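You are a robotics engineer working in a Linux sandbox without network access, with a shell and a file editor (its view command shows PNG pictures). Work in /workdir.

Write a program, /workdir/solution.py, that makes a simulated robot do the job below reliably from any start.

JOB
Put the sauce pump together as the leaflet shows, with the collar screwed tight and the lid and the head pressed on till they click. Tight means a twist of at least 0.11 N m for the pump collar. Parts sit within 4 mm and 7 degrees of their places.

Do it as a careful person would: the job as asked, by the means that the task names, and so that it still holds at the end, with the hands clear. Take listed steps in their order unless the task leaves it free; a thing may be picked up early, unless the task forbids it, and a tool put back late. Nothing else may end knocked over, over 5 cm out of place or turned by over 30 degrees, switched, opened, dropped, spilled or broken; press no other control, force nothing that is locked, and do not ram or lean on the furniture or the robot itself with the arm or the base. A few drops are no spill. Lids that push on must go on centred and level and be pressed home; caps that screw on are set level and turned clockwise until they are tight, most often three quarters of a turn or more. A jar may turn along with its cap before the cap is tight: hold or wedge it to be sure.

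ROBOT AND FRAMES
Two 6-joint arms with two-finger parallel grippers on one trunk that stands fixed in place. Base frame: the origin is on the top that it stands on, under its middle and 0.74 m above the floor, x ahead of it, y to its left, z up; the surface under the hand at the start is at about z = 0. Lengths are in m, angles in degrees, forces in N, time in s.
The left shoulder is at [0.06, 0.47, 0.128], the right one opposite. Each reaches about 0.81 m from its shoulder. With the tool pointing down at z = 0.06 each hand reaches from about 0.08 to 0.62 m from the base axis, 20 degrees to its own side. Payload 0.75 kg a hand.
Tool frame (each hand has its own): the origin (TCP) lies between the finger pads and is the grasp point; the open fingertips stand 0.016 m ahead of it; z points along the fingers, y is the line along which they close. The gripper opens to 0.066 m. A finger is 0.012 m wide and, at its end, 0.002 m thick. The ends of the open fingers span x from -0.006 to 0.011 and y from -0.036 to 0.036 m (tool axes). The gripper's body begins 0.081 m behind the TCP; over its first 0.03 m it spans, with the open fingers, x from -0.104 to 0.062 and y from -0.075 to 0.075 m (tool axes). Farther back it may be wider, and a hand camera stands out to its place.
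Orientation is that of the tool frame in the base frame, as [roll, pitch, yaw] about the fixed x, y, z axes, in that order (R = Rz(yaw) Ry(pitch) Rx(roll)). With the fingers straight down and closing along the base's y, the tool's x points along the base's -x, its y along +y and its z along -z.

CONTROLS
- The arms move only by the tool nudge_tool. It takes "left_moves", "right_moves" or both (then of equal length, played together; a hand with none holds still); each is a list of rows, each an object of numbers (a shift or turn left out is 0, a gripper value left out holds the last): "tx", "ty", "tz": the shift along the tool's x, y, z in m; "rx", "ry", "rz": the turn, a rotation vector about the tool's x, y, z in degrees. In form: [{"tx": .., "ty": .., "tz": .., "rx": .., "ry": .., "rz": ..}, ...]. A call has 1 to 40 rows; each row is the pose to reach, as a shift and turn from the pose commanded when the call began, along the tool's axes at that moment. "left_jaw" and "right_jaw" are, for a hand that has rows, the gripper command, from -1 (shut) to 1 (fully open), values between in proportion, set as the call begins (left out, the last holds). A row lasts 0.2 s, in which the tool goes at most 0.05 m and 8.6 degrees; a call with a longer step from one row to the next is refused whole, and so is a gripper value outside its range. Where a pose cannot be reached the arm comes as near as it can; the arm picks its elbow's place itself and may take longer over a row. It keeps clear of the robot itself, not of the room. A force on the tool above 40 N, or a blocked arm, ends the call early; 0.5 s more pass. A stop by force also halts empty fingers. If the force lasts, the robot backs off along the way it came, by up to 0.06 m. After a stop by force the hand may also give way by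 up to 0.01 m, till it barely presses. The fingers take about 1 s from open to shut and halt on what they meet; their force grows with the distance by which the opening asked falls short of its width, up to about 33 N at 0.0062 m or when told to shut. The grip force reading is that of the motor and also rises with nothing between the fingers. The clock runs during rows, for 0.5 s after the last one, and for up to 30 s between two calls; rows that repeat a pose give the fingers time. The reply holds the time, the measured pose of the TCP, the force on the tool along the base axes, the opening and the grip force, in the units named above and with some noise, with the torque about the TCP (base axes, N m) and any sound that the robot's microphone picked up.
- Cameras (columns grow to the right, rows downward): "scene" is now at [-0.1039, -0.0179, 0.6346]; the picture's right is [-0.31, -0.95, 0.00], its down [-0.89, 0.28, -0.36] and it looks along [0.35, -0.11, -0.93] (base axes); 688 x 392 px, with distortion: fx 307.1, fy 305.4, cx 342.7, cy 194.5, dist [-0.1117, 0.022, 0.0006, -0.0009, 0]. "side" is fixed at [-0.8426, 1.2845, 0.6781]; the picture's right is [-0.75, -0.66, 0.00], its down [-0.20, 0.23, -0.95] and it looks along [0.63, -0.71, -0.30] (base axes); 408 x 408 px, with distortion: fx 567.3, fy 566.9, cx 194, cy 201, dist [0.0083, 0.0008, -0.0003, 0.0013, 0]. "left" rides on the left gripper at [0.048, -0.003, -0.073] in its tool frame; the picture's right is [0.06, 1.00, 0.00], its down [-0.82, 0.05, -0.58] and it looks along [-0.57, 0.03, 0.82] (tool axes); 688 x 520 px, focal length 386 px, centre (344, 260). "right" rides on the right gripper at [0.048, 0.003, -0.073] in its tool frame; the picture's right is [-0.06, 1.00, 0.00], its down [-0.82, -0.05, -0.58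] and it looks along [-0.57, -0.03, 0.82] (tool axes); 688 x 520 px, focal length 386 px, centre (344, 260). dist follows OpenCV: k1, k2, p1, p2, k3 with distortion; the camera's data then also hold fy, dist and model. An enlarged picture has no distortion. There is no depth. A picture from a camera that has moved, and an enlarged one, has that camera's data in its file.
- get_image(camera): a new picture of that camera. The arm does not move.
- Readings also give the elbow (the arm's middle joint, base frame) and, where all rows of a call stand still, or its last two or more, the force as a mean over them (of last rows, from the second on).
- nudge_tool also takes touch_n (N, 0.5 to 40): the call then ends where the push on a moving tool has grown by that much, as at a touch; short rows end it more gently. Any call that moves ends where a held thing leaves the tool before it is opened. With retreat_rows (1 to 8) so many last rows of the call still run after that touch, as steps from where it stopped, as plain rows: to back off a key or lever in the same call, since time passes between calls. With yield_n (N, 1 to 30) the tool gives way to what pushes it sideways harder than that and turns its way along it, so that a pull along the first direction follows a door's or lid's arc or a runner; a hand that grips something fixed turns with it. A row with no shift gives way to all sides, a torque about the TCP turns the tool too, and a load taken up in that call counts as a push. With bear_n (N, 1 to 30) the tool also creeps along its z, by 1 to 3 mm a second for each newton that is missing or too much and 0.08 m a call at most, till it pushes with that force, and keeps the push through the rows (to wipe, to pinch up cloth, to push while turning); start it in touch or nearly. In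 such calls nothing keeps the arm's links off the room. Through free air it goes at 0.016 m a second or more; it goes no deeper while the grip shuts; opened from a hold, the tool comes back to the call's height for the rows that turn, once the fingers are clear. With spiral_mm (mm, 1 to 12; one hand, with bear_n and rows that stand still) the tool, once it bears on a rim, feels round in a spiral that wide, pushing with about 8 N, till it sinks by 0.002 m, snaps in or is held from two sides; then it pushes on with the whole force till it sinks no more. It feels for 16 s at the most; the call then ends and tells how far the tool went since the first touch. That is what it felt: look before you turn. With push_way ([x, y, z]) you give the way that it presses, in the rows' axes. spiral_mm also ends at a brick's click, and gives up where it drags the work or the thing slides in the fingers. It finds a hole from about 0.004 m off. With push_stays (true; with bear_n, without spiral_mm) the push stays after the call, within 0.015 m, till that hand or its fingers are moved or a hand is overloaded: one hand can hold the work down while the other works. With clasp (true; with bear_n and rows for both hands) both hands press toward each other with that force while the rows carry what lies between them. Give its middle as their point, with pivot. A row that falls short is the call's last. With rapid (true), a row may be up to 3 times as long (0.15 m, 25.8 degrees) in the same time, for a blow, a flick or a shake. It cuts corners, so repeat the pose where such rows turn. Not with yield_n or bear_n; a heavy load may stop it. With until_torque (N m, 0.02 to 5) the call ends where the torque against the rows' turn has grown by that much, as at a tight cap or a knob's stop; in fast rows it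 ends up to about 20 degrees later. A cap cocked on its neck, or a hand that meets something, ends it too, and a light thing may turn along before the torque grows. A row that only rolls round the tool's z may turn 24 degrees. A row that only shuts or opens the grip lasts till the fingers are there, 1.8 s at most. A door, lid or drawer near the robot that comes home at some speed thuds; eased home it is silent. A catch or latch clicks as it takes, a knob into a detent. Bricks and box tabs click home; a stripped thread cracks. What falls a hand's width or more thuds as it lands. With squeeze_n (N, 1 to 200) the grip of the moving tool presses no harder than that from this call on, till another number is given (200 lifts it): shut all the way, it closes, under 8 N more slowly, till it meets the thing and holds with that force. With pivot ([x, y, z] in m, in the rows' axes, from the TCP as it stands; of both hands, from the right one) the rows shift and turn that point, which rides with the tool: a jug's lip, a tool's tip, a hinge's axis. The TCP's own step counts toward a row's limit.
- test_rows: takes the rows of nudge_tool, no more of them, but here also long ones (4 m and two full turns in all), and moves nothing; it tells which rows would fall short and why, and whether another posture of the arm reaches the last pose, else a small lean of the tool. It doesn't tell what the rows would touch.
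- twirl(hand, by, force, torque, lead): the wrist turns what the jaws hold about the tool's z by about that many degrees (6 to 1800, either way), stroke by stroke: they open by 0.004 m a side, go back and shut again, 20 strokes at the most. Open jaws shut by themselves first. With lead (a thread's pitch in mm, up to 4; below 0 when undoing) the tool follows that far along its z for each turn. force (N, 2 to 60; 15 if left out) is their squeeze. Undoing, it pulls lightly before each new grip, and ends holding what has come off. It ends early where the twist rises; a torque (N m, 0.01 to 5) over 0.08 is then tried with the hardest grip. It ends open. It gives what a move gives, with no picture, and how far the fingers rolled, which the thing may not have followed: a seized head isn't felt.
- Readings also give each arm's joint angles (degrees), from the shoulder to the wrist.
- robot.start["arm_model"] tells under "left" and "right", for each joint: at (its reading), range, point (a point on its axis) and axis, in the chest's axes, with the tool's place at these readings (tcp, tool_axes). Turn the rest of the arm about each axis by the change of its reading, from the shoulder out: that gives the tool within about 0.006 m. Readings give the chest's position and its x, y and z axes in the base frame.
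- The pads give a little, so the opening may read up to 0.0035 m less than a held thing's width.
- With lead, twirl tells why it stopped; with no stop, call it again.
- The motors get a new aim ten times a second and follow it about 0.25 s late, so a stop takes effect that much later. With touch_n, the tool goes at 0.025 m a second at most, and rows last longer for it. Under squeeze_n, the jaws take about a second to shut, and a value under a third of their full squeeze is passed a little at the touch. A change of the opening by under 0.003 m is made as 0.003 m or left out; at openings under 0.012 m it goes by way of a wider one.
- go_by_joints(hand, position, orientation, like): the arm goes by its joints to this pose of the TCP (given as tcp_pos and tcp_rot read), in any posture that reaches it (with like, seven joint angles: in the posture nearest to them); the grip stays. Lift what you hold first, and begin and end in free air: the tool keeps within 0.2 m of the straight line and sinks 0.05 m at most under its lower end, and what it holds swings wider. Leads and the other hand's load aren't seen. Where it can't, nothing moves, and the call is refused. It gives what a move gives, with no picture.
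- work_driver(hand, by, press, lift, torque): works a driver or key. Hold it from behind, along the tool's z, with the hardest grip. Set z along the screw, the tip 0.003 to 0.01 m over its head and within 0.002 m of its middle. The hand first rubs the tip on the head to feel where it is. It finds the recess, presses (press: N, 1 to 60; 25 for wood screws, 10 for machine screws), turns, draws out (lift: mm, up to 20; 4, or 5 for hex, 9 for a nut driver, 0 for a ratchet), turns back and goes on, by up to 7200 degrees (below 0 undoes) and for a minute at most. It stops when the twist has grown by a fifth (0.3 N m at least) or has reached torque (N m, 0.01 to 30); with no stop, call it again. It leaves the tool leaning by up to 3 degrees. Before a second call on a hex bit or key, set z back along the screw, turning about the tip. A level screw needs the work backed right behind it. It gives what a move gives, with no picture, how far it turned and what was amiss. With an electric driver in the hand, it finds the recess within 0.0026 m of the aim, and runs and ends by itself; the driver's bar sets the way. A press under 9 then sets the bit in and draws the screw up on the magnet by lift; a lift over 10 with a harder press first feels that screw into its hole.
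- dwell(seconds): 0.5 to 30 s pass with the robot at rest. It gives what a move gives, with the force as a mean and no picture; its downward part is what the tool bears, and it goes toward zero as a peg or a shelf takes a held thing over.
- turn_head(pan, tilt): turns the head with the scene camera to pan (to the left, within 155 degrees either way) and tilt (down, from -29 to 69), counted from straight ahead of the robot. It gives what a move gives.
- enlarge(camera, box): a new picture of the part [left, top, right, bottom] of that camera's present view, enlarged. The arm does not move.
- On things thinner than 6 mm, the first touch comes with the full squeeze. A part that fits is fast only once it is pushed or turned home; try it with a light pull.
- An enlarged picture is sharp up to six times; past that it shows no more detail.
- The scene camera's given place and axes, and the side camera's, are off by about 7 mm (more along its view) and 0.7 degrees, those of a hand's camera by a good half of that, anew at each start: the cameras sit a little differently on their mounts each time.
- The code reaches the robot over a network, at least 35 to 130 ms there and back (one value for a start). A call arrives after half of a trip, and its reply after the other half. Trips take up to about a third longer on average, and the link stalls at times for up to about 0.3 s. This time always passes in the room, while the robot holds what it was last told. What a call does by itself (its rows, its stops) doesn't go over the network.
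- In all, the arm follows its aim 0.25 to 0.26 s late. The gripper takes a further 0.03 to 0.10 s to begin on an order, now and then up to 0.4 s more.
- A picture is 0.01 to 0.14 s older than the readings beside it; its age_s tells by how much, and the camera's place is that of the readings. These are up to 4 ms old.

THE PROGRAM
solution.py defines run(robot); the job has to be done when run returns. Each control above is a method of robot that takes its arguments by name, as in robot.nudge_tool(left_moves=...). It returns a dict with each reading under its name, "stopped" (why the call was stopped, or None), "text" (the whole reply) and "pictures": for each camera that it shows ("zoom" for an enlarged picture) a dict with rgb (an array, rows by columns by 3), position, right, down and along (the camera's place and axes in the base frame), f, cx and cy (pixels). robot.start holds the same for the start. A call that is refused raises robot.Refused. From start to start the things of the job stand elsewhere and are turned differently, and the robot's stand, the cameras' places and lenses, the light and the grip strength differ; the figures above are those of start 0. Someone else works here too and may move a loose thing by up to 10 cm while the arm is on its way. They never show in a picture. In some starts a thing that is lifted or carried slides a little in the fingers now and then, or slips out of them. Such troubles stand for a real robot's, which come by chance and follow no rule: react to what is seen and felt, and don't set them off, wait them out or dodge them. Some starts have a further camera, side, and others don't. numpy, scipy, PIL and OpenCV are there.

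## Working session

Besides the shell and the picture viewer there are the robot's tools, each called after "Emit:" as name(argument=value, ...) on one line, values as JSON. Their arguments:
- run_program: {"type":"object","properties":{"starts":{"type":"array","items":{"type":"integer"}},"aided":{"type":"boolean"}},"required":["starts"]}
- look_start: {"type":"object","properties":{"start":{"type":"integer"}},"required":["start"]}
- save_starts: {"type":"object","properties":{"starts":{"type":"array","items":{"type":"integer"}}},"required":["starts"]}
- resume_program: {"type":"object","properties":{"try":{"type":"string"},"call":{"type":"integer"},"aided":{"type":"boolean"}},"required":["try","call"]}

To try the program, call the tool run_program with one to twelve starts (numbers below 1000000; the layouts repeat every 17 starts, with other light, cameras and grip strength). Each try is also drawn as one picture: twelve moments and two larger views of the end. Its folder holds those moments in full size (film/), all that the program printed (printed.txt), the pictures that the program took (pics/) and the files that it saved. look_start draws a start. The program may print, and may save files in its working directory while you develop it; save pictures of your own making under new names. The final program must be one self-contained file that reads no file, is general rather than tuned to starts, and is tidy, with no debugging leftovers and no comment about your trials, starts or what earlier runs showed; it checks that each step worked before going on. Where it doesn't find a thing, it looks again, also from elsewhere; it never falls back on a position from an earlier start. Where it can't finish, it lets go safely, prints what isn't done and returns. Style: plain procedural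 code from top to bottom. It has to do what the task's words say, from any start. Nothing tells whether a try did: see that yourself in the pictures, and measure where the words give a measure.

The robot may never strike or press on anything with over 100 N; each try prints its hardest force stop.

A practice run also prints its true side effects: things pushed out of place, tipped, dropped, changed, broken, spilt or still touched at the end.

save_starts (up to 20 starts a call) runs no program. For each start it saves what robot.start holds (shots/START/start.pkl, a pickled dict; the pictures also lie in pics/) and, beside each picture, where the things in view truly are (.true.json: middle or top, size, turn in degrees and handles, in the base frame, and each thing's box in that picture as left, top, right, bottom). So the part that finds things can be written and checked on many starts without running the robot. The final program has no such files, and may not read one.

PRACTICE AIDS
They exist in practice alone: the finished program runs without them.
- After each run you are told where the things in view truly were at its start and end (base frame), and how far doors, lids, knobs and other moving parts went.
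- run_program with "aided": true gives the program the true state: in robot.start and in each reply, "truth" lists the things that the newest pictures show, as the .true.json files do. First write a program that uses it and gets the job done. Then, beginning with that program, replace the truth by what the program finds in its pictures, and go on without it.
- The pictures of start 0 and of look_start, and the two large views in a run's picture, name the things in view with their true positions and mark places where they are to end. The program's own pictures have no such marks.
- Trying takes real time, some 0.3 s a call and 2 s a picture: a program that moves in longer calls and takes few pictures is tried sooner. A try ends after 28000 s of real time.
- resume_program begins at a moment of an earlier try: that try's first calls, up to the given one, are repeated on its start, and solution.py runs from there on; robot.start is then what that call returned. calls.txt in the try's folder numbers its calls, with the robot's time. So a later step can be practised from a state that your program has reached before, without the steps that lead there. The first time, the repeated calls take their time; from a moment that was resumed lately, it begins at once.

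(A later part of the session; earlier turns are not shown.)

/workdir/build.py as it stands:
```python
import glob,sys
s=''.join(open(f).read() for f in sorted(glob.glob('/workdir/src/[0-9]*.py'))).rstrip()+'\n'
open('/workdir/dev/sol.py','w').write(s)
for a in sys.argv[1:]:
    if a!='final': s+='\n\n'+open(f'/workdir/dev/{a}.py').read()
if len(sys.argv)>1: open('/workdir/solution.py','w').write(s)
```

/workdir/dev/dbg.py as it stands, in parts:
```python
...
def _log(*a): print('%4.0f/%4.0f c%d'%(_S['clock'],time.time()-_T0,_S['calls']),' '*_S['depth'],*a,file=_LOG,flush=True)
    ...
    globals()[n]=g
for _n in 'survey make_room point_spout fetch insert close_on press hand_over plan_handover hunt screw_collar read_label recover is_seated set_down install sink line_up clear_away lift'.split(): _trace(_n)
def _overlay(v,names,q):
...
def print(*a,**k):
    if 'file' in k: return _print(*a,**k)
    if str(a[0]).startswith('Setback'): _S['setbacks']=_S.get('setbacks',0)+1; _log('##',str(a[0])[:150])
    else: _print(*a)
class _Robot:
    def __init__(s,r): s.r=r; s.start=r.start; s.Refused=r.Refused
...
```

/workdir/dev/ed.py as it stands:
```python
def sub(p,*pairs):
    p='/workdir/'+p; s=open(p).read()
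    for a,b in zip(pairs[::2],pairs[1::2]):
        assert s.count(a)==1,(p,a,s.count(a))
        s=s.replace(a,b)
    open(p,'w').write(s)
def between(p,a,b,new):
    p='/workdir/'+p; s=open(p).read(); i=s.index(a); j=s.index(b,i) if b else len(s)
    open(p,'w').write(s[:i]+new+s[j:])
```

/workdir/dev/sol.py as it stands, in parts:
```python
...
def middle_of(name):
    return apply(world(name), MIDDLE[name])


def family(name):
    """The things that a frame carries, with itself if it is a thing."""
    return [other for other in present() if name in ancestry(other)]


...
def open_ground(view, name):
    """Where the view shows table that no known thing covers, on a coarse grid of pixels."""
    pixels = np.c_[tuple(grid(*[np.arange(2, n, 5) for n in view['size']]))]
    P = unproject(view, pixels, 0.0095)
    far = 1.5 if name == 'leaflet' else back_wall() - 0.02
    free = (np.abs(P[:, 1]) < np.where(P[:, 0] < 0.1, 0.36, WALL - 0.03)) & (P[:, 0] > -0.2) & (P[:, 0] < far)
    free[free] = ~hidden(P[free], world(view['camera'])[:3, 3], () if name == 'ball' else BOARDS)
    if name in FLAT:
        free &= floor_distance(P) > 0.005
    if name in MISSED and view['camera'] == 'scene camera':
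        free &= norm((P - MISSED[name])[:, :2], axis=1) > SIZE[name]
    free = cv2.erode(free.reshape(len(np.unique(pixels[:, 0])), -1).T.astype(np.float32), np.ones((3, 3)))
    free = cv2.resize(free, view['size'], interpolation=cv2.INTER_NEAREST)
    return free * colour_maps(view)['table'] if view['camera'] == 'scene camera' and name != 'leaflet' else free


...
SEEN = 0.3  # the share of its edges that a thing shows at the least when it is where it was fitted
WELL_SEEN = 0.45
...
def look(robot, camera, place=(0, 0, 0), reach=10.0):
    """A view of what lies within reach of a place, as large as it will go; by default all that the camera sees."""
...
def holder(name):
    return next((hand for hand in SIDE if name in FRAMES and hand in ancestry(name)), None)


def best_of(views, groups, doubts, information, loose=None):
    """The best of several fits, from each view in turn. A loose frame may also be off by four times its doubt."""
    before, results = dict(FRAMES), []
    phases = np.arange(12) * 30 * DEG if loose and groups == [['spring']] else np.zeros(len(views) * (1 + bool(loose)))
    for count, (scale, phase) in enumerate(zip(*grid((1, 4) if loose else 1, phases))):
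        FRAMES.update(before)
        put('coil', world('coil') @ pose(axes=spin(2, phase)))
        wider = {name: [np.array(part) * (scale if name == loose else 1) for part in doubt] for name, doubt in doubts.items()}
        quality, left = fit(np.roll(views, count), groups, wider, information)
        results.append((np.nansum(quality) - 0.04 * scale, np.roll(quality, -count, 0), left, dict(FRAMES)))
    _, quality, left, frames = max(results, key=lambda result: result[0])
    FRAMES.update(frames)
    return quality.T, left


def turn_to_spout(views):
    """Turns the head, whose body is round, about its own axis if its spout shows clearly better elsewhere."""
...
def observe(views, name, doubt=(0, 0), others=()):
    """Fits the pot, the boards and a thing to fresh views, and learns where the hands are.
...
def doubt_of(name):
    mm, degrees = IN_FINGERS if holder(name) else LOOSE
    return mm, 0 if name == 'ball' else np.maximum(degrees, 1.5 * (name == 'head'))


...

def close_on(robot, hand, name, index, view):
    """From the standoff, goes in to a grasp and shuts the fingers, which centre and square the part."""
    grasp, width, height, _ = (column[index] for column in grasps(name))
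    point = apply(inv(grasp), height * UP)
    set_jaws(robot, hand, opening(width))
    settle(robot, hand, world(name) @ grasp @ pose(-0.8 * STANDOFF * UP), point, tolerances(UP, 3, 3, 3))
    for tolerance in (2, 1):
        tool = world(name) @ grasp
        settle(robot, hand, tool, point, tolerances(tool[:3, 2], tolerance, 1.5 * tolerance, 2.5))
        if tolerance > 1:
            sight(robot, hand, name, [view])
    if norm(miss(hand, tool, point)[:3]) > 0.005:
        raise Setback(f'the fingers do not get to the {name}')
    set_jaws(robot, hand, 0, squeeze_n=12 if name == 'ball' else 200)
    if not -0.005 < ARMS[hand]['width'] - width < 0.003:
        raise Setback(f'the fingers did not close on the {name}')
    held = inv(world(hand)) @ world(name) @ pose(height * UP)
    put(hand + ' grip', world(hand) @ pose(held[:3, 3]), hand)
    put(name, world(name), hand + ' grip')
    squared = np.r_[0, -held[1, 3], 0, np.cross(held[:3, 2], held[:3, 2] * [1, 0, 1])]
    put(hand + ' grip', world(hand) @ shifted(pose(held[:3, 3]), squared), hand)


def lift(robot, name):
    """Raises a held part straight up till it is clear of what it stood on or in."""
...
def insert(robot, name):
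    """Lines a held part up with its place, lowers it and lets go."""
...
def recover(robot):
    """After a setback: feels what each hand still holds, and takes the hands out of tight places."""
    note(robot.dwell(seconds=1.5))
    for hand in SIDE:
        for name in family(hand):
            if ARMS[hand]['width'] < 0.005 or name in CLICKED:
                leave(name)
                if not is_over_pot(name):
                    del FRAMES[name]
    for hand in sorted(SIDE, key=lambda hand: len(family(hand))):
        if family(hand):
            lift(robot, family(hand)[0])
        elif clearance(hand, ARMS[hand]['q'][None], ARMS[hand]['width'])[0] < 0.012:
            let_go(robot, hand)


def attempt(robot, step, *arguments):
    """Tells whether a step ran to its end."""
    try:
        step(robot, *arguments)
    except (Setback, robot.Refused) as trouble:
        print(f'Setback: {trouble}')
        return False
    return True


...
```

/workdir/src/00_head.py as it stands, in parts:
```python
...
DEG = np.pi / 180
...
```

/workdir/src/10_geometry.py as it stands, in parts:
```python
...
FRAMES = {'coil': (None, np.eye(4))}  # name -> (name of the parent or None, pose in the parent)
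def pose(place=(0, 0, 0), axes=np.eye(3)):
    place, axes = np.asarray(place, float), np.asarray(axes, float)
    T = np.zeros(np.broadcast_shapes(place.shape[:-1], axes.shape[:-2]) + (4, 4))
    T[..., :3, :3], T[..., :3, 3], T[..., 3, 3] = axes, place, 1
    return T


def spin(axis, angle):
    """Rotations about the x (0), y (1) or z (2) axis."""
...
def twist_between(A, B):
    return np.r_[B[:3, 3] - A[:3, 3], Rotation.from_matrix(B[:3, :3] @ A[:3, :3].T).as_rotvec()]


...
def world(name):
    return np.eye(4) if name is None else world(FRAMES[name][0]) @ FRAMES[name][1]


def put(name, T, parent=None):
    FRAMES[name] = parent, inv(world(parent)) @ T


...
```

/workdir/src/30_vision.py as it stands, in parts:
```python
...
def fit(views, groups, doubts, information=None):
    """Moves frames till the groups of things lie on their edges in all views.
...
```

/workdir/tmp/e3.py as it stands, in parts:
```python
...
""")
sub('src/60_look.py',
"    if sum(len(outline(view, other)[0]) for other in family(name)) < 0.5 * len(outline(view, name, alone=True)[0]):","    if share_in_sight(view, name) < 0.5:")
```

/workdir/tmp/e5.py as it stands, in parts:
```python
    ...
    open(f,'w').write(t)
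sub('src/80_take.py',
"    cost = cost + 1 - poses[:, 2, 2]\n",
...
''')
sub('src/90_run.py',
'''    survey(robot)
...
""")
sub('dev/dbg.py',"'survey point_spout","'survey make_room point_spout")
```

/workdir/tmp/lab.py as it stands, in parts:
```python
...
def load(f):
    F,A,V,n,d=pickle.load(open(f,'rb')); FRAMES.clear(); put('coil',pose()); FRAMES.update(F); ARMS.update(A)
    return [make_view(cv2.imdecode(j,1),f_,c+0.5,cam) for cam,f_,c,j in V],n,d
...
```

View /workdir/tmp/cat.jpg

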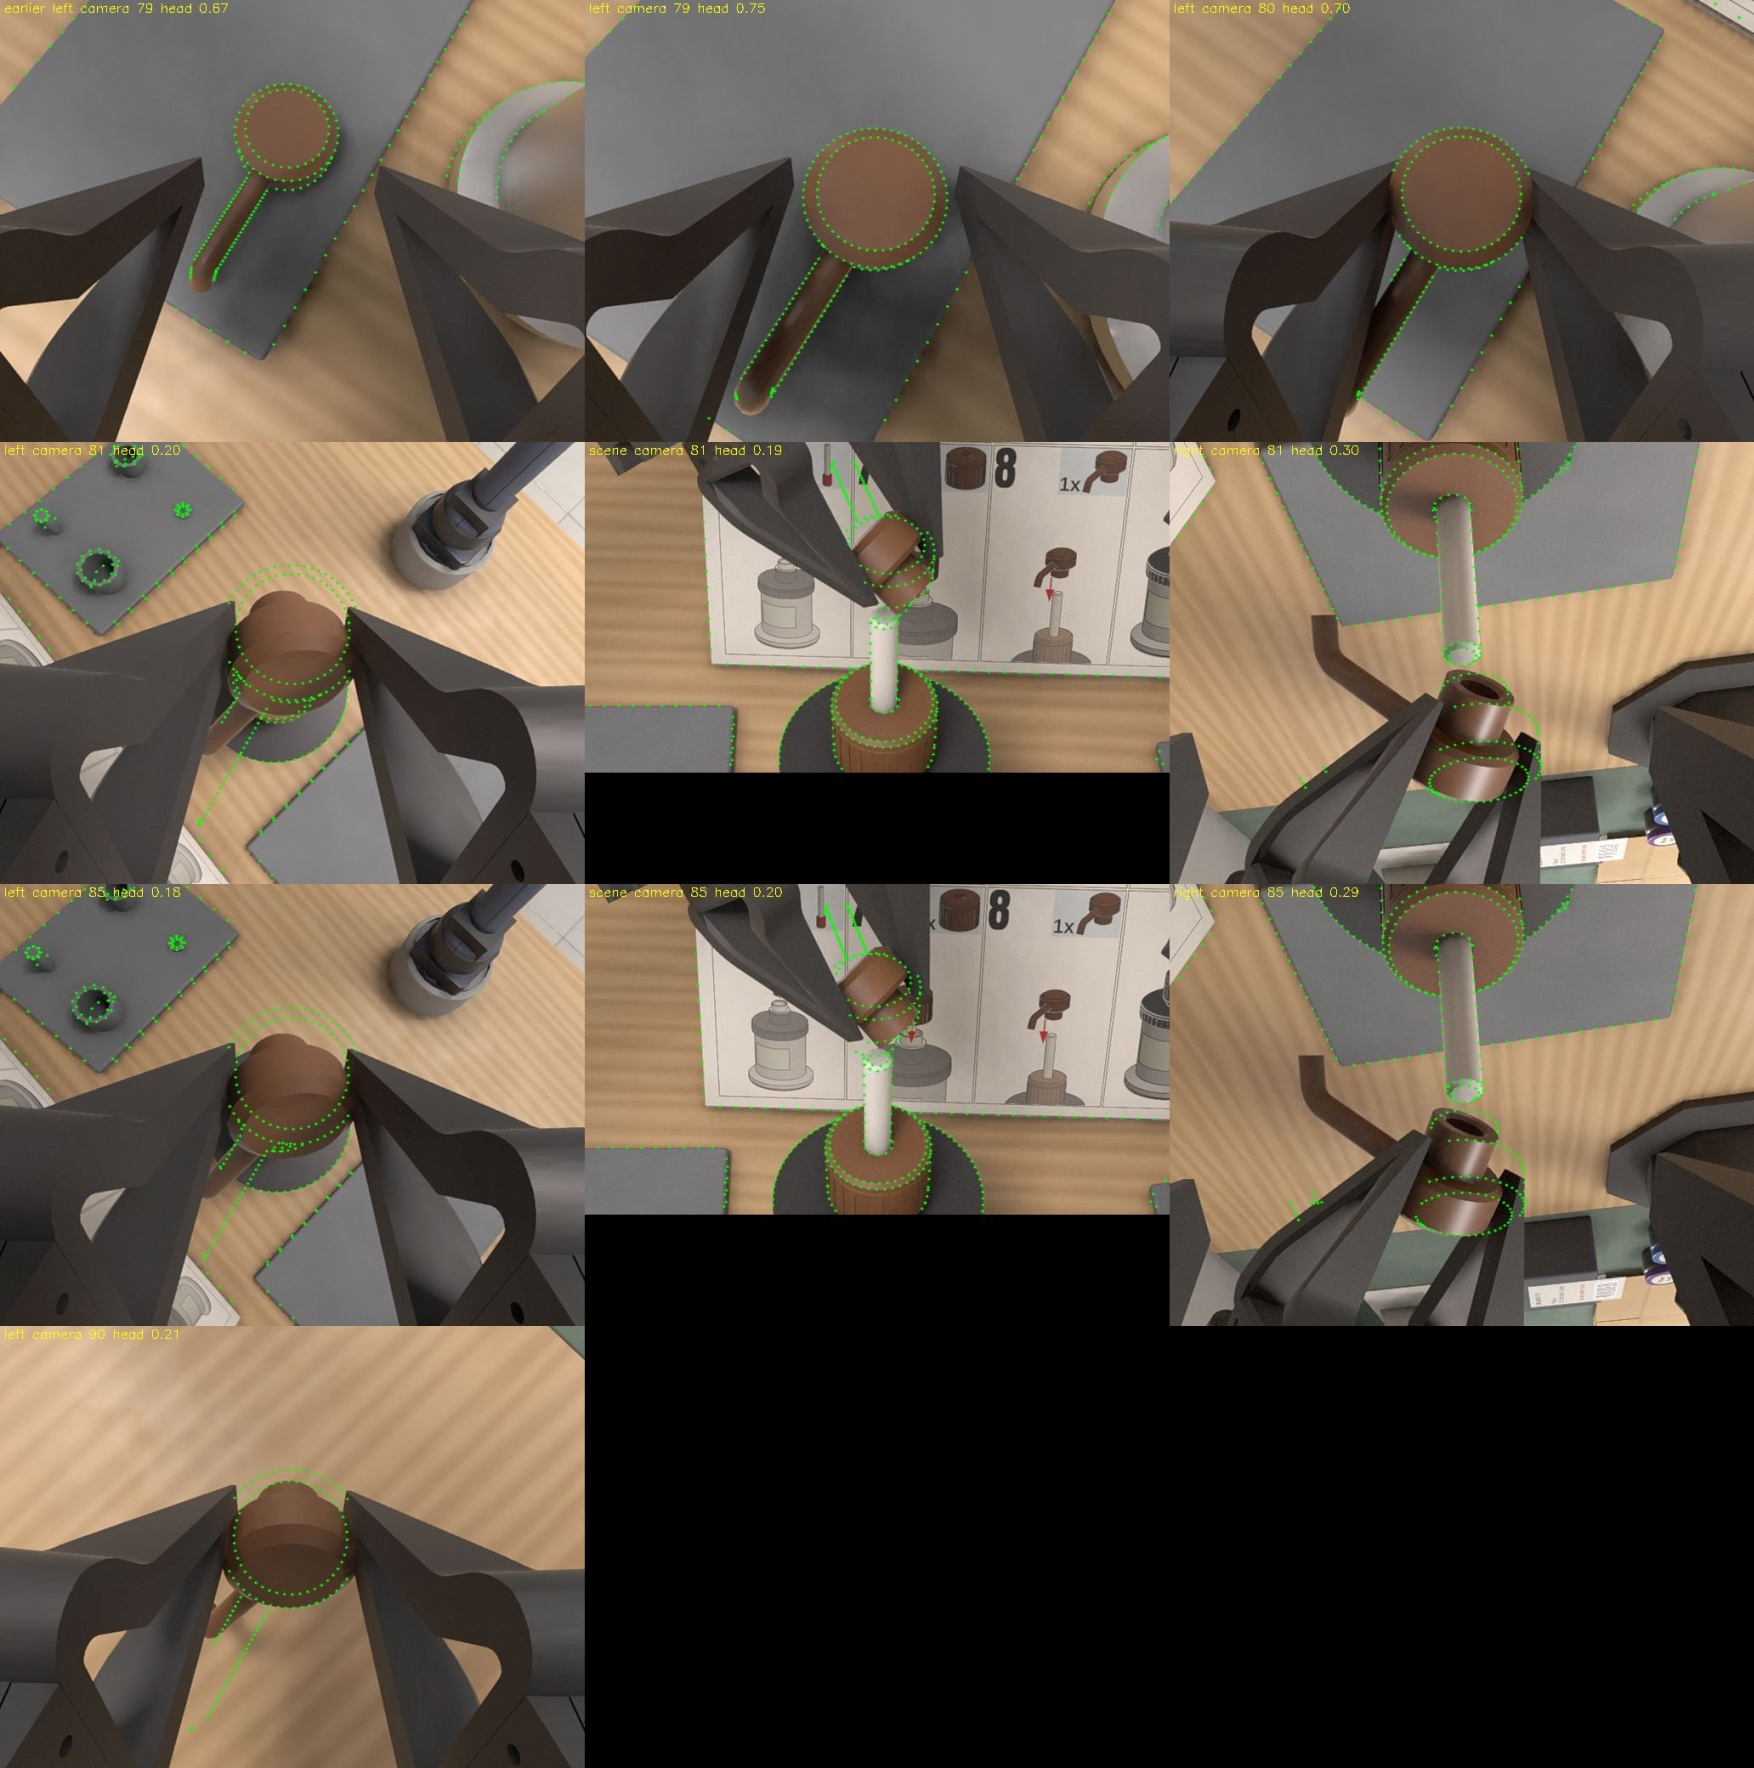

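```bash
cd /workdir && cat tmp/lab.py && cat > tmp/sw.py <<'E'
import sys,time; sys.path.insert(0,'tmp')
exec(open('tmp/lab.py').read())
def swung(views,name):
    grip, before, options = holder(name) + ' grip', dict(FRAMES), []
    for degrees in range(-90, 91, 15):
        FRAMES.update(before)
        put(grip, world(grip) @ pose(axes=spin(1, degrees * DEG)), holder(name))
        quality = fit(views, [[name]], {grip: ((3, 0.3, 3), (1.5, 6, 1.5))})[0]
        options.append((np.nansum(quality) - abs(degrees) / 1000, dict(FRAMES), degrees))
    print([ (o[2],round(o[0],2)) for o in options])
    FRAMES.update(max(options, key=lambda option: option[0])[1])
for f in sys.argv[1:]:
    V,n,d=load(f)
    if not holder(n): continue
    g=world(n); t=time.time()
    swung([v for v in V if v['camera']==holder(n)+' camera'],n)
    w=twist_between(g,world(n)); print(f,n,(w[:3]*1000).round(1),(w[3:]/DEG).round(0),'%.1fs'%(time.time()-t), observe(V,n,*d)[n].round(2))
E
python3 build.py; python3 tmp/sw.py runs/024_start55/o08{0,1,5,9}.pkl runs/024_start55/o090.pkl
```

```text
import sys; sys.path.insert(0,'/workdir/dev')
from tools import *
import pickle,glob,re
def load(f):
    F,A,V,n,d=pickle.load(open(f,'rb')); FRAMES.clear(); put('coil',pose()); FRAMES.update(F); ARMS.update(A)
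    return [make_view(cv2.imdecode(j,1),f_,c+0.5,cam) for cam,f_,c,j in V],n,d
if __name__=='__main__':
  ims=[]
  for run,yaw in (('016_start1',126),('016_start5',33),('016_start13',-94)):
    row=[]
    for o in (1,2):
        V,n,d=load(f'/workdir/runs/{run}/o{o:03d}.pkl'); observe(V,n,d); v=V[0]
        az,z=np.meshgrid((np.arange(360)-180+yaw-90)*DEG,np.arange(118,16,-1.0)*MM)
        P=np.stack([0.048*np.cos(az),0.048*np.sin(az),z],-1).reshape(-1,3)+world('pot')[:3,3]
        px=project(v,P).reshape(*az.shape,2).astype(np.float32); im=cv2.remap(v['rgb'],px,None,cv2.INTER_LINEAR)
        eye=world(v['camera'])[:3,3]; face=(np.stack([np.cos(az),np.sin(az),0*az],-1).reshape(-1,3)*unit(eye-P)).sum(1).reshape(az.shape)>0.1
        im[~face]=0; im[:8,180]=(0,255,0); row.append(cv2.resize(im[:,:,::-1],None,fx=2,fy=2))
    ims.append(np.hstack(row))
  cv2.imwrite('/workdir/tmp/a.png',np.vstack(ims))Traceback (most recent call last):
  File "/workdir/tmp/sw.py", line 2, in <module>
    exec(open('tmp/lab.py').read())
    ~~~~^^^^^^^^^^^^^^^^^^^^^^^^^^^
  File "<string>", line 12, in <module>
  File "/workdir/dev/sol.py", line 1177, in observe
    quality, information = best_of(views, groups, doubts, information, frame)
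                           ~~~~~~~^^^^^^^^^^^^^^^^^^^^^^^^^^^^^^^^^^^^^^^^^^^
  File "/workdir/dev/sol.py", line 1137, in best_of
    quality, left = fit(np.roll(views, count), groups, wider, information)
                    ~~~^^^^^^^^^^^^^^^^^^^^^^^^^^^^^^^^^^^^^^^^^^^^^^^^^^^
  File "/workdir/dev/sol.py", line 562, in fit
    for name, (mm, deg) in sorted(doubts.items(), key=lambda item: len(ancestry(item[0])))}
              ^^^^^^^^^
ValueError: not enough values to unpack (expected 2, got 0)
```

```bash
cd /workdir && sed -i "s#^exec(open('tmp/lab.py').read())#from lab import *#" tmp/sw.py && python3 tmp/sw.py runs/024_start55/o08{0,1,5,9}.pkl runs/024_start55/o090.pkl
```

```text
[(-90, np.float64(0.04)), (-75, np.float64(0.05)), (-60, np.float64(0.11)), (-45, np.float64(0.26)), (-30, np.float64(0.28)), (-15, np.float64(0.66)), (0, np.float64(0.68)), (15, np.float64(0.66)), (30, np.float64(0.45)), (45, np.float64(0.44)), (60, np.float64(0.25)), (75, np.float64(0.24)), (90, np.float64(0.06))]
runs/024_start55/o080.pkl head [-0.3  0.   0.1] [1. 0. 0.] 0.5s [0.68]
[(-90, np.float64(0.04)), (-75, np.float64(0.07)), (-60, np.float64(0.1)), (-45, np.float64(0.22)), (-30, np.float64(0.23)), (-15, np.float64(0.24)), (0, np.float64(0.29)), (15, np.float64(0.23)), (30, np.float64(0.25)), (45, np.float64(0.29)), (60, np.float64(0.38)), (75, np.float64(0.47)), (90, np.float64(0.03))]
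runs/024_start55/o081.pkl head [ -8.6 -12.8   1.4] [-49.  36.   2.] 0.5s [0.67 0.56 0.69]
[(-90, np.float64(0.07)), (-75, np.float64(0.07)), (-60, np.float64(0.16)), (-45, np.float64(0.19)), (-30, np.float64(0.18)), (-15, np.float64(0.2)), (0, np.float64(0.24)), (15, np.float64(0.16)), (30, np.float64(0.26)), (45, np.float64(0.37)), (60, np.float64(0.35)), (75, np.float64(0.57)), (90, np.float64(0.06))]
runs/024_start55/o085.pkl head [ -5.6 -10.1   4.4] [-48.  34.   1.] 0.5s [0.65 0.58 0.72]
[(-90, np.float64(0.03)), (-75, np.float64(0.08)), (-60, np.float64(0.17)), (-45, np.float64(0.2)), (-30, np.float64(0.22)), (-15, np.float64(0.28)), (0, np.float64(0.22)), (15, np.float64(0.17)), (30, np.float64(0.18)), (45, np.float64(0.36)), (60, np.float64(0.34)), (75, np.float64(0.33)), (90, np.float64(0.04))]
runs/024_start55/o089.pkl head [-5.6 -8.6  5.1] [-40.  35.  -0.] 0.5s [0.64 0.67 0.71]
[(-90, np.float64(0.01)), (-75, np.float64(0.1)), (-60, np.float64(0.19)), (-45, np.float64(0.2)), (-30, np.float64(0.22)), (-15, np.float64(0.24)), (0, np.float64(0.22)), (15, np.float64(0.16)), (30, np.float64(0.69)), (45, np.float64(0.54)), (60, np.float64(0.53)), (75, np.float64(0.3)), (90, np.float64(0.09))]
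runs/024_start55/o090.pkl head [-8.   6.4  5.3] [33. 38. -4.] 0.4s [0.72]
```

```bash
cd /workdir && cp -r src src_v24 && python3 - <<'E'
import sys; sys.path.insert(0,'dev')
from ed import *
sub('src/80_take.py','''def close_on(robot''','''def find_in_fingers(view, name):
    """If a held part does not show where it was, searches for it swung about the line between the pads."""
    hand = holder(name)
    if observe([view], name, doubt_of(name))[name][0] > WELL_SEEN or name == 'ball':
        return
    grip = world(hand + ' grip')
    options = [(WELL_SEEN - 0.1, grip)]
    for degrees in range(-90, 91, 6):
        put(hand + ' grip', grip @ pose(axes=spin(1, degrees * DEG)), hand)
        quality = fit([view], [[name]], {hand + ' grip': ((4, 0.3, 4), (1.5, 6, 1.5))})[0]
        options.append((np.nansum(quality) - abs(degrees) / 1000, world(hand + ' grip')))
    put(hand + ' grip', max(options, key=lambda option: option[0])[1], hand)


def close_on(robot''')
sub('src/90_run.py','''        if family(hand):
            lift(robot, family(hand)[0])
''','''        if family(hand):
            find_in_fingers(look(robot, hand), family(hand)[0])
            lift(robot, family(hand)[0])
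''','''    """Tells whether a step ran to its end."""''','''    """Tells whether a step ran to its end. A refused call or a fit that breaks down is a setback like any other."""''',
'''    except (Setback, robot.Refused) as trouble:''','''    except (Setback, robot.Refused, ValueError, LookupError, cv2.error) as trouble:''')
E
python3 build.py; cat > tmp/sw.py <<'E'
import sys,time; sys.path.insert(0,'tmp')
from lab import *
import sol
for f in sys.argv[2:]:
    try: V,n,d=load(f)
    except Exception: continue
    if d is None or not holder(n): continue
    h=holder(n); V=[v for v in V if v['camera']==h+' camera']
    if not V or V[0]['f']>500 and sys.argv[1]=='wide': continue
    observe(V,n,doubt_of(n))
    g=world(n); t=time.time(); a=float(sys.argv[1]=='wide')*np.random.choice([-1,1])*np.random.uniform(25,60)
    put(h+' grip',world(h+' grip')@pose(axes=spin(1,a*DEG)),h)
    find_in_fingers(V[0],n)
    w=twist_between(g,world(n)); print(f[5:],n,'off %.0f'%a,'->',(norm(w[:3])*1000).round(1),(np.arccos(np.clip(g[:3,2]@world(n)[:3,2],-1,1))/DEG).round(0),'%.1fs'%(time.time()-t), observe(V,n,doubt_of(n))[n].round(2))
E
python3 tmp/sw.py no runs/024_start55/o08{0,1,5,9}.pkl runs/024_start55/o090.pkl; python3 tmp/sw.py wide runs/024_start5[267]/o*.pkl
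```

```text
024_start55/o080.pkl head off -0 -> 0.1 0.0 0.7s [0.67]
024_start55/o081.pkl head off -0 -> 2.9 1.0 1.9s [0.3]
024_start55/o085.pkl head off -0 -> 0.3 0.0 1.8s [0.29]
024_start55/o089.pkl head off 0 -> 12.1 9.0 1.9s [0.36]
024_start55/o090.pkl head off -0 -> 14.2 52.0 2.1s [0.72]
024_start52/o005.pkl lid off -30 -> 0.0 0.0 0.3s [0.66]
024_start52/o006.pkl lid off 44 -> 0.1 0.0 2.8s [0.68]
024_start52/o007.pkl lid off -33 -> 0.0 0.0 2.8s [0.65]
024_start52/o008.pkl lid off -34 -> 0.1 0.0 2.5s [0.64]
024_start52/o009.pkl lid off 50 -> 0.7 0.0 2.4s [0.66]
024_start52/o013.pkl barrel off 53 -> 0.4 0.0 1.8s [0.62]
024_start52/o017.pkl barrel off -41 -> 0.2 0.0 2.4s [0.62]
024_start52/o018.pkl barrel off 33 -> 0.1 0.0 1.9s [0.61]
024_start52/o019.pkl barrel off 57 -> 0.3 0.0 2.1s [0.65]
024_start52/o020.pkl barrel off -53 -> 0.3 0.0 1.7s [0.69]
024_start52/o021.pkl barrel off -47 -> 0.4 0.0 2.1s [0.71]
024_start52/o036.pkl spring off -58 -> 6.3 2.0 2.4s [0.41]
024_start52/o037.pkl spring off 45 -> 12.4 15.0 1.2s [0.48]
024_start52/o040.pkl ball off -59 -> 0.2 59.0 0.2s [0.91]
024_start52/o041.pkl ball off 42 -> 0.1 42.0 0.2s [0.95]
024_start52/o042.pkl ball off 51 -> 0.2 51.0 0.2s [0.82]
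024_start52/o047.pkl spring off 33 -> 30.0 31.0 2.3s [0.47]
024_start52/o049.pkl spring off 26 -> 19.8 19.0 2.7s [0.45]
024_start52/o050.pkl spring off 28 -> 26.0 22.0 2.6s [0.44]
024_start52/o051.pkl spring off -58 -> 2.7 1.0 2.4s [0.42]
024_start52/o052.pkl spring off 37 -> 8.0 10.0 2.4s [0.46]
024_start52/o053.pkl spring off -56 -> 4.9 2.0 2.6s [0.49]
024_start52/o057.pkl plunger off -29 -> 0.1 0.0 1.8s [0.71]
024_start52/o059.pkl plunger off -50 -> 0.1 0.0 2.0s [0.7]
024_start52/o060.pkl plunger off 56 -> 7.4 2.0 2.0s [0.62]
024_start52/o061.pkl plunger off 56 -> 0.1 0.0 1.9s [0.72]
024_start52/o062.pkl plunger off -35 -> 0.0 0.0 1.7s [0.69]
024_start52/o066.pkl collar off -48 -> 0.0 0.0 2.1s [0.78]
024_start52/o067.pkl collar off -36 -> 0.1 0.0 2.4s [0.7]
024_start52/o068.pkl collar off 53 -> 3.2 1.0 2.5s [0.71]
024_start52/o069.pkl collar off -31 -> 0.3 0.0 2.7s [0.69]
024_start52/o070.pkl collar off -28 -> 0.2 0.0 1.9s [0.71]
024_start52/o071.pkl collar off 55 -> 0.1 0.0 1.9s [0.71]
024_start52/o072.pkl collar off -58 -> 0.1 0.0 2.0s [0.71]
024_start52/o090.pkl head off -44 -> 2.9 6.0 2.2s [0.76]
024_start52/o091.pkl head off -33 -> 0.1 0.0 2.3s [0.71]
024_start52/o092.pkl head off 30 -> 0.1 0.0 1.0s [0.71]
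024_start52/o093.pkl head off 44 -> 0.1 0.0 2.8s [0.72]
024_start52/o094.pkl head off -39 -> 0.1 0.0 2.8s [0.71]
024_start56/o005.pkl lid off 36 -> 0.1 0.0 2.5s [0.7]
024_start56/o006.pkl lid off -58 -> 0.0 0.0 2.4s [0.58]
024_start56/o007.pkl lid off 45 -> 0.0 0.0 2.4s [0.56]
024_start56/o008.pkl lid off -26 -> 0.0 0.0 0.3s [0.6]
024_start56/o012.pkl barrel off -42 -> 0.1 0.0 1.5s [0.62]
024_start56/o017.pkl barrel off -51 -> 0.3 0.0 2.1s [0.61]
024_start56/o018.pkl barrel off -40 -> 0.1 0.0 2.0s [0.63]
024_start56/o019.pkl barrel off -26 -> 0.1 0.0 0.3s [0.64]
024_start56/o020.pkl barrel off 30 -> 0.2 0.0 0.3s [0.67]
024_start56/o027.pkl plunger off -30 -> 0.1 0.0 1.3s [0.65]
024_start56/o028.pkl plunger off 54 -> 0.1 0.0 1.2s [0.75]
024_start56/o031.pkl ball off -39 -> 0.6 39.0 0.2s [0.79]
024_start56/o032.pkl ball off 29 -> 0.2 29.0 0.2s [0.75]
024_start56/o033.pkl ball off 51 -> 0.2 51.0 0.2s [0.79]
024_start56/o037.pkl spring off 29 -> 4.5 6.0 2.1s [0.51]
024_start56/o040.pkl spring off 43 -> 15.0 17.0 1.1s [0.46]
024_start56/o041.pkl spring off 37 -> 18.2 17.0 2.3s [0.48]
024_start56/o042.pkl spring off -30 -> 8.9 9.0 2.1s [0.55]
024_start56/o043.pkl spring off -44 -> 2.9 1.0 1.2s [0.6]
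024_start56/o047.pkl plunger off 57 -> 0.4 0.0 0.9s [0.74]
024_start56/o056.pkl collar off -45 -> 0.1 0.0 1.7s [0.76]
024_start56/o057.pkl collar off 54 -> 0.1 0.0 2.1s [0.72]
024_start56/o058.pkl collar off 44 -> 0.1 0.0 1.9s [0.72]
024_start56/o059.pkl collar off 44 -> 0.2 0.0 2.1s [0.73]
024_start56/o060.pkl collar off -32 -> 0.1 0.0 0.3s [0.73]
024_start56/o061.pkl collar off -35 -> 0.0 0.0 2.0s [0.71]
024_start56/o062.pkl collar off -27 -> 0.4 0.0 0.3s [0.71]
024_start56/o080.pkl head off -36 -> 0.1 0.0 2.6s [0.73]
024_start56/o081.pkl head off -43 -> 0.1 0.0 2.3s [0.69]
024_start56/o082.pkl head off 29 -> 0.1 0.0 1.1s [0.7]
024_start56/o083.pkl head off -45 -> 0.1 0.0 2.5s [0.6]
024_start57/o005.pkl lid off -28 -> 0.1 0.0 2.3s [0.65]
024_start57/o006.pkl lid off 37 -> 0.0 0.0 2.4s [0.67]
024_start57/o007.pkl lid off 35 -> 0.1 0.0 2.3s [0.65]
024_start57/o008.pkl lid off 30 -> 0.6 0.0 1.9s [0.65]
024_start57/o014.pkl barrel off 27 -> 1.9 1.0 0.2s [0.55]
024_start57/o015.pkl barrel off 46 -> 0.2 0.0 2.0s [0.61]
024_start57/o016.pkl barrel off 40 -> 10.2 4.0 0.2s [0.57]
024_start57/o017.pkl barrel off -37 -> 4.3 2.0 1.3s [0.52]
024_start57/o018.pkl barrel off 41 -> 0.1 0.0 0.2s [0.6]
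024_start57/o019.pkl barrel off 27 -> 0.1 0.0 0.2s [0.62]
024_start57/o020.pkl barrel off 45 -> 14.8 3.0 0.2s [0.65]
024_start57/o021.pkl barrel off 54 -> 9.7 3.0 2.6s [0.65]
024_start57/o022.pkl barrel off -59 -> 0.1 0.0 1.7s [0.66]
024_start57/o029.pkl plunger off -38 -> 0.2 0.0 1.2s [0.65]
024_start57/o030.pkl plunger off 38 -> 0.1 0.0 1.2s [0.77]
024_start57/o033.pkl ball off -48 -> 0.2 48.0 0.2s [0.86]
024_start57/o034.pkl ball off -46 -> 0.1 46.0 0.2s [0.92]
024_start57/o035.pkl ball off 27 -> 0.1 27.0 0.3s [0.95]
024_start57/o039.pkl spring off 40 -> 9.2 8.0 1.2s [0.49]
024_start57/o045.pkl spring off -51 -> 4.9 3.0 2.5s [0.5]
024_start57/o046.pkl spring off -29 -> 1.3 2.0 1.2s [0.5]
024_start57/o047.pkl spring off -56 -> 4.2 1.0 2.4s [0.48]
024_start57/o051.pkl plunger off 45 -> 0.3 0.0 1.2s [0.74]
024_start57/o053.pkl plunger off -48 -> 0.2 0.0 1.8s [0.73]
024_start57/o054.pkl plunger off 26 -> 2.5 1.0 0.3s [0.73]
024_start57/o055.pkl plunger off 46 -> 0.1 0.0 1.3s [0.73]
024_start57/o056.pkl plunger off -49 -> 0.1 0.0 1.1s [0.71]
024_start57/o060.pkl collar off 45 -> 0.0 0.0 1.7s [0.73]
024_start57/o061.pkl collar off -44 -> 0.1 0.0 2.2s [0.67]
024_start57/o062.pkl collar off 29 -> 0.1 0.0 1.9s [0.66]
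024_start57/o063.pkl collar off -51 -> 0.1 0.0 2.2s [0.66]
024_start57/o064.pkl collar off 36 -> 0.3 0.0 1.8s [0.7]
024_start57/o065.pkl collar off 48 -> 0.0 0.0 1.9s [0.7]
024_start57/o066.pkl collar off 58 -> 22.8 48.0 0.4s [0.46]
024_start57/o083.pkl head off 57 -> 0.4 0.0 2.6s [0.75]
024_start57/o084.pkl head off -27 -> 0.1 0.0 0.8s [0.78]
024_start57/o085.pkl head off 40 -> 0.1 0.0 2.6s [0.78]
024_start57/o086.pkl head off 37 -> 18.3 24.0 2.2s [0.36]
```

```bash
cd /workdir && python3 - <<'E'
import sys; sys.path.insert(0,'dev')
from ed import *
between('src/80_take.py','def find_in_fingers','def close_on','''def find_in_fingers(views, name):
    """Searches for a held part, which may have swung about the line between the pads."""
    hand = holder(name)
    grip, start, options = hand + ' grip', world(hand + ' grip'), []
    for degrees in [0] if name == 'ball' else range(-90, 91, 10):
        put(grip, start @ pose(axes=spin(1, degrees * DEG)), hand)
        for mm, turn in ((4, 6), (2, 4)):
            quality = fit(views, [[name]], {grip: ((mm, 0.3, mm), (1, turn, 1))})[0]
        options.append((np.nansum(quality) - abs(degrees) / 600, world(grip)))
    put(grip, max(options, key=lambda option: option[0])[1], hand)


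''')
sub('src/90_run.py','''        if family(hand):
            find_in_fingers(look(robot, hand), family(hand)[0])
            lift(robot, family(hand)[0])
        elif clearance''','''        for name in family(hand):
            find_in_fingers([look(robot, hand), look(robot, 'scene', middle_of(name), 0.1)], name)
            lift(robot, name)
        if not family(hand) and clearance''')
sub('src/60_look.py','''    FRAMES.update(frames)
    for hand in hands:
''','''    FRAMES.update(frames)
    if not (shown[name] > SEEN).any():
        FRAMES[loose] = before[loose]
    for hand in hands:
''')
E
grep -n "def between" -A8 dev/ed.py; sed -n '/^def find_in_fingers/,/^def lift/p' src/80_take.py | head -24
python3 build.py; cat > tmp/sw.py <<'E'
import sys,time; sys.path.insert(0,'tmp')
from lab import *
import sol
bad=0;N=0
for f in sys.argv[2:]:
    try: V,n,d=load(f)
    except Exception: continue
    if d is None or not holder(n) or n=='ball': continue
    h=holder(n); A=V; V=[v for v in V if v['camera'] in(h+' camera','scene camera')]
    if not V or V[0]['camera']!=h+' camera': continue
    observe(A,n,doubt_of(n))
    g=world(n); t=time.time(); a=float(sys.argv[1]=='wide')*np.random.choice([-1,1])*np.random.uniform(25,60)
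    put(h+' grip',world(h+' grip')@pose(axes=spin(1,a*DEG)),h)
    find_in_fingers(V,n); t=time.time()-t
    w=twist_between(g,world(n)); e=(np.arccos(np.clip(g[:3,2]@world(n)[:3,2],-1,1))/DEG).round(0); N+=1
    if e>3 or norm(w[:3])>0.005 or len(sys.argv)<9: print(f[5:],n,len(V),'off %.0f'%a,'->',(norm(w[:3])*1000).round(1),e,'%.1fs'%t, observe(A,n,doubt_of(n))[n].round(2))
print(N)
E
python3 tmp/sw.py no runs/024_start55/o08{0,1,5,9}.pkl runs/024_start55/o090.pkl; python3 tmp/sw.py wide runs/024_start5[27]/o*.pkl > tmp/sw1.txt & python3 tmp/sw.py no runs/024_start5[27]/o*.pkl; wait; cat tmp/sw1.txt
```

```text
7:def between(p,a,b,new):
8-    p='/workdir/'+p; s=open(p).read(); i=s.index(a); j=s.index(b,i) if b else len(s)
9-    open(p,'w').write(s[:i]+new+s[j:])
def find_in_fingers(views, name):
    """Searches for a held part, which may have swung about the line between the pads."""
    hand = holder(name)
    grip, start, options = hand + ' grip', world(hand + ' grip'), []
    for degrees in [0] if name == 'ball' else range(-90, 91, 10):
        put(grip, start @ pose(axes=spin(1, degrees * DEG)), hand)
        for mm, turn in ((4, 6), (2, 4)):
            quality = fit(views, [[name]], {grip: ((mm, 0.3, mm), (1, turn, 1))})[0]
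        options.append((np.nansum(quality) - abs(degrees) / 600, world(grip)))
    put(grip, max(options, key=lambda option: option[0])[1], hand)


def close_on(robot, hand, name, index, view):
    """From the standoff, goes in to a grasp and shuts the fingers, which centre and square the part."""
    grasp, width, height, _ = (column[index] for column in grasps(name))
    point = apply(inv(grasp), height * UP)
    set_jaws(robot, hand, opening(width))
    settle(robot, hand, world(name) @ grasp @ pose(-0.8 * STANDOFF * UP), point, tolerances(UP, 3, 3, 3))
    for tolerance in (2, 1):
        tool = world(name) @ grasp
        settle(robot, hand, tool, point, tolerances(tool[:3, 2], tolerance, 1.5 * tolerance, 2.5))
        if tolerance > 1:
            sight(robot, hand, name, [view])
    if norm(miss(hand, tool, point)[:3]) > 0.005:
024_start55/o080.pkl head 1 off -0 -> 0.1 0.0 1.5s [0.67]
024_start55/o081.pkl head 2 off -0 -> 13.7 62.0 1.9s [0.67 0.54 0.69]
024_start55/o085.pkl head 2 off 0 -> 12.4 58.0 2.0s [0.64 0.56 0.71]
024_start55/o089.pkl head 2 off 0 -> 13.3 60.0 2.0s [0.64 0.66 0.71]
024_start55/o090.pkl head 1 off 0 -> 11.6 50.0 1.3s [0.72]
5
Still running in the background as job /tmp/bash_jobs.1000/93663885fe9e (pid 8283).
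```

```bash
tail -n +30 /tmp/bash_jobs.1000/93663885fe9e/stdout; cat /tmp/bash_jobs.1000/93663885fe9e/stderr
```

```text
024_start55/o085.pkl head 2 off 0 -> 12.4 58.0 2.0s [0.64 0.56 0.71]
024_start55/o089.pkl head 2 off 0 -> 13.3 60.0 2.0s [0.64 0.66 0.71]
024_start55/o090.pkl head 1 off 0 -> 11.6 50.0 1.3s [0.72]
5
024_start52/o036.pkl spring 1 off 0 -> 11.1 10.0 2.4s [0.44]
024_start52/o037.pkl spring 1 off -0 -> 14.0 15.0 1.6s [0.47]
024_start57/o039.pkl spring 1 off -0 -> 4.8 4.0 1.5s [0.51]
024_start57/o040.pkl spring 2 off 0 -> 3.5 7.0 1.4s [0.44 0.   0.33]
024_start57/o041.pkl spring 2 off 0 -> 3.6 4.0 1.4s [0.46 0.   0.31]
024_start57/o043.pkl spring 2 off -0 -> 9.1 8.0 2.1s [0.43 0.   0.58]
024_start57/o044.pkl spring 2 off -0 -> 9.5 10.0 2.7s [0.39 0.48 0.53]
024_start57/o047.pkl spring 2 off 0 -> 5.9 5.0 1.7s [0.46 0.   0.51]
82
024_start52/o037.pkl spring 1 off 45 -> 14.2 15.0 2.9s [0.47]
024_start52/o053.pkl spring 2 off 49 -> 8.2 6.0 4.5s [0.43 0.55 0.48]
024_start57/o016.pkl barrel 2 off -57 -> 9.6 4.0 2.9s [0.61 0.   0.89]
024_start57/o018.pkl barrel 2 off -34 -> 7.7 3.0 3.1s [0.6  0.   0.93]
024_start57/o022.pkl barrel 2 off -42 -> 9.0 4.0 5.6s [0.5  0.62 0.67]
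024_start57/o039.pkl spring 1 off 47 -> 15.6 19.0 2.0s [0.48]
024_start57/o040.pkl spring 2 off -36 -> 2.9 6.0 2.0s [0.45 0.   0.31]
024_start57/o041.pkl spring 2 off -49 -> 6.2 11.0 1.5s [0.3 0.  0.5]
024_start57/o043.pkl spring 2 off 42 -> 9.6 11.0 1.2s [0.42 0.   0.53]
024_start57/o044.pkl spring 2 off -41 -> 11.9 10.0 1.4s [0.38 0.67 0.55]
024_start57/o047.pkl spring 2 off -54 -> 5.1 3.0 1.4s [0.49 0.   0.56]
82
```

```bash
cd /workdir && python3 - <<'E'
import sys; sys.path.insert(0,'dev')
from ed import *
sub('dev/dbg.py',"""    if str(a[0]).startswith('Setback'): _S['setbacks']=_S.get('setbacks',0)+1; _log('##',str(a[0])[:150])""","""    if str(a[0]).startswith('Setback'):
        _S['setbacks']=_S.get('setbacks',0)+1; _log('##',str(a[0])[:150])
        if not isinstance(sys.exc_info()[1],Setback): _log('## EXC',traceback.format_exc())""")
sub('dev/dbg.py',"clear_away lift'.split()","clear_away lift find_in_fingers'.split()")
E
python3 build.py dbg; python3 -c "import ast;ast.parse(open('solution.py').read())"; df -h /workdir | tail -1; du -sh runs
```

```text
/dev/vda        252G  7.9G   74G  10% /
5.9G	runs
```

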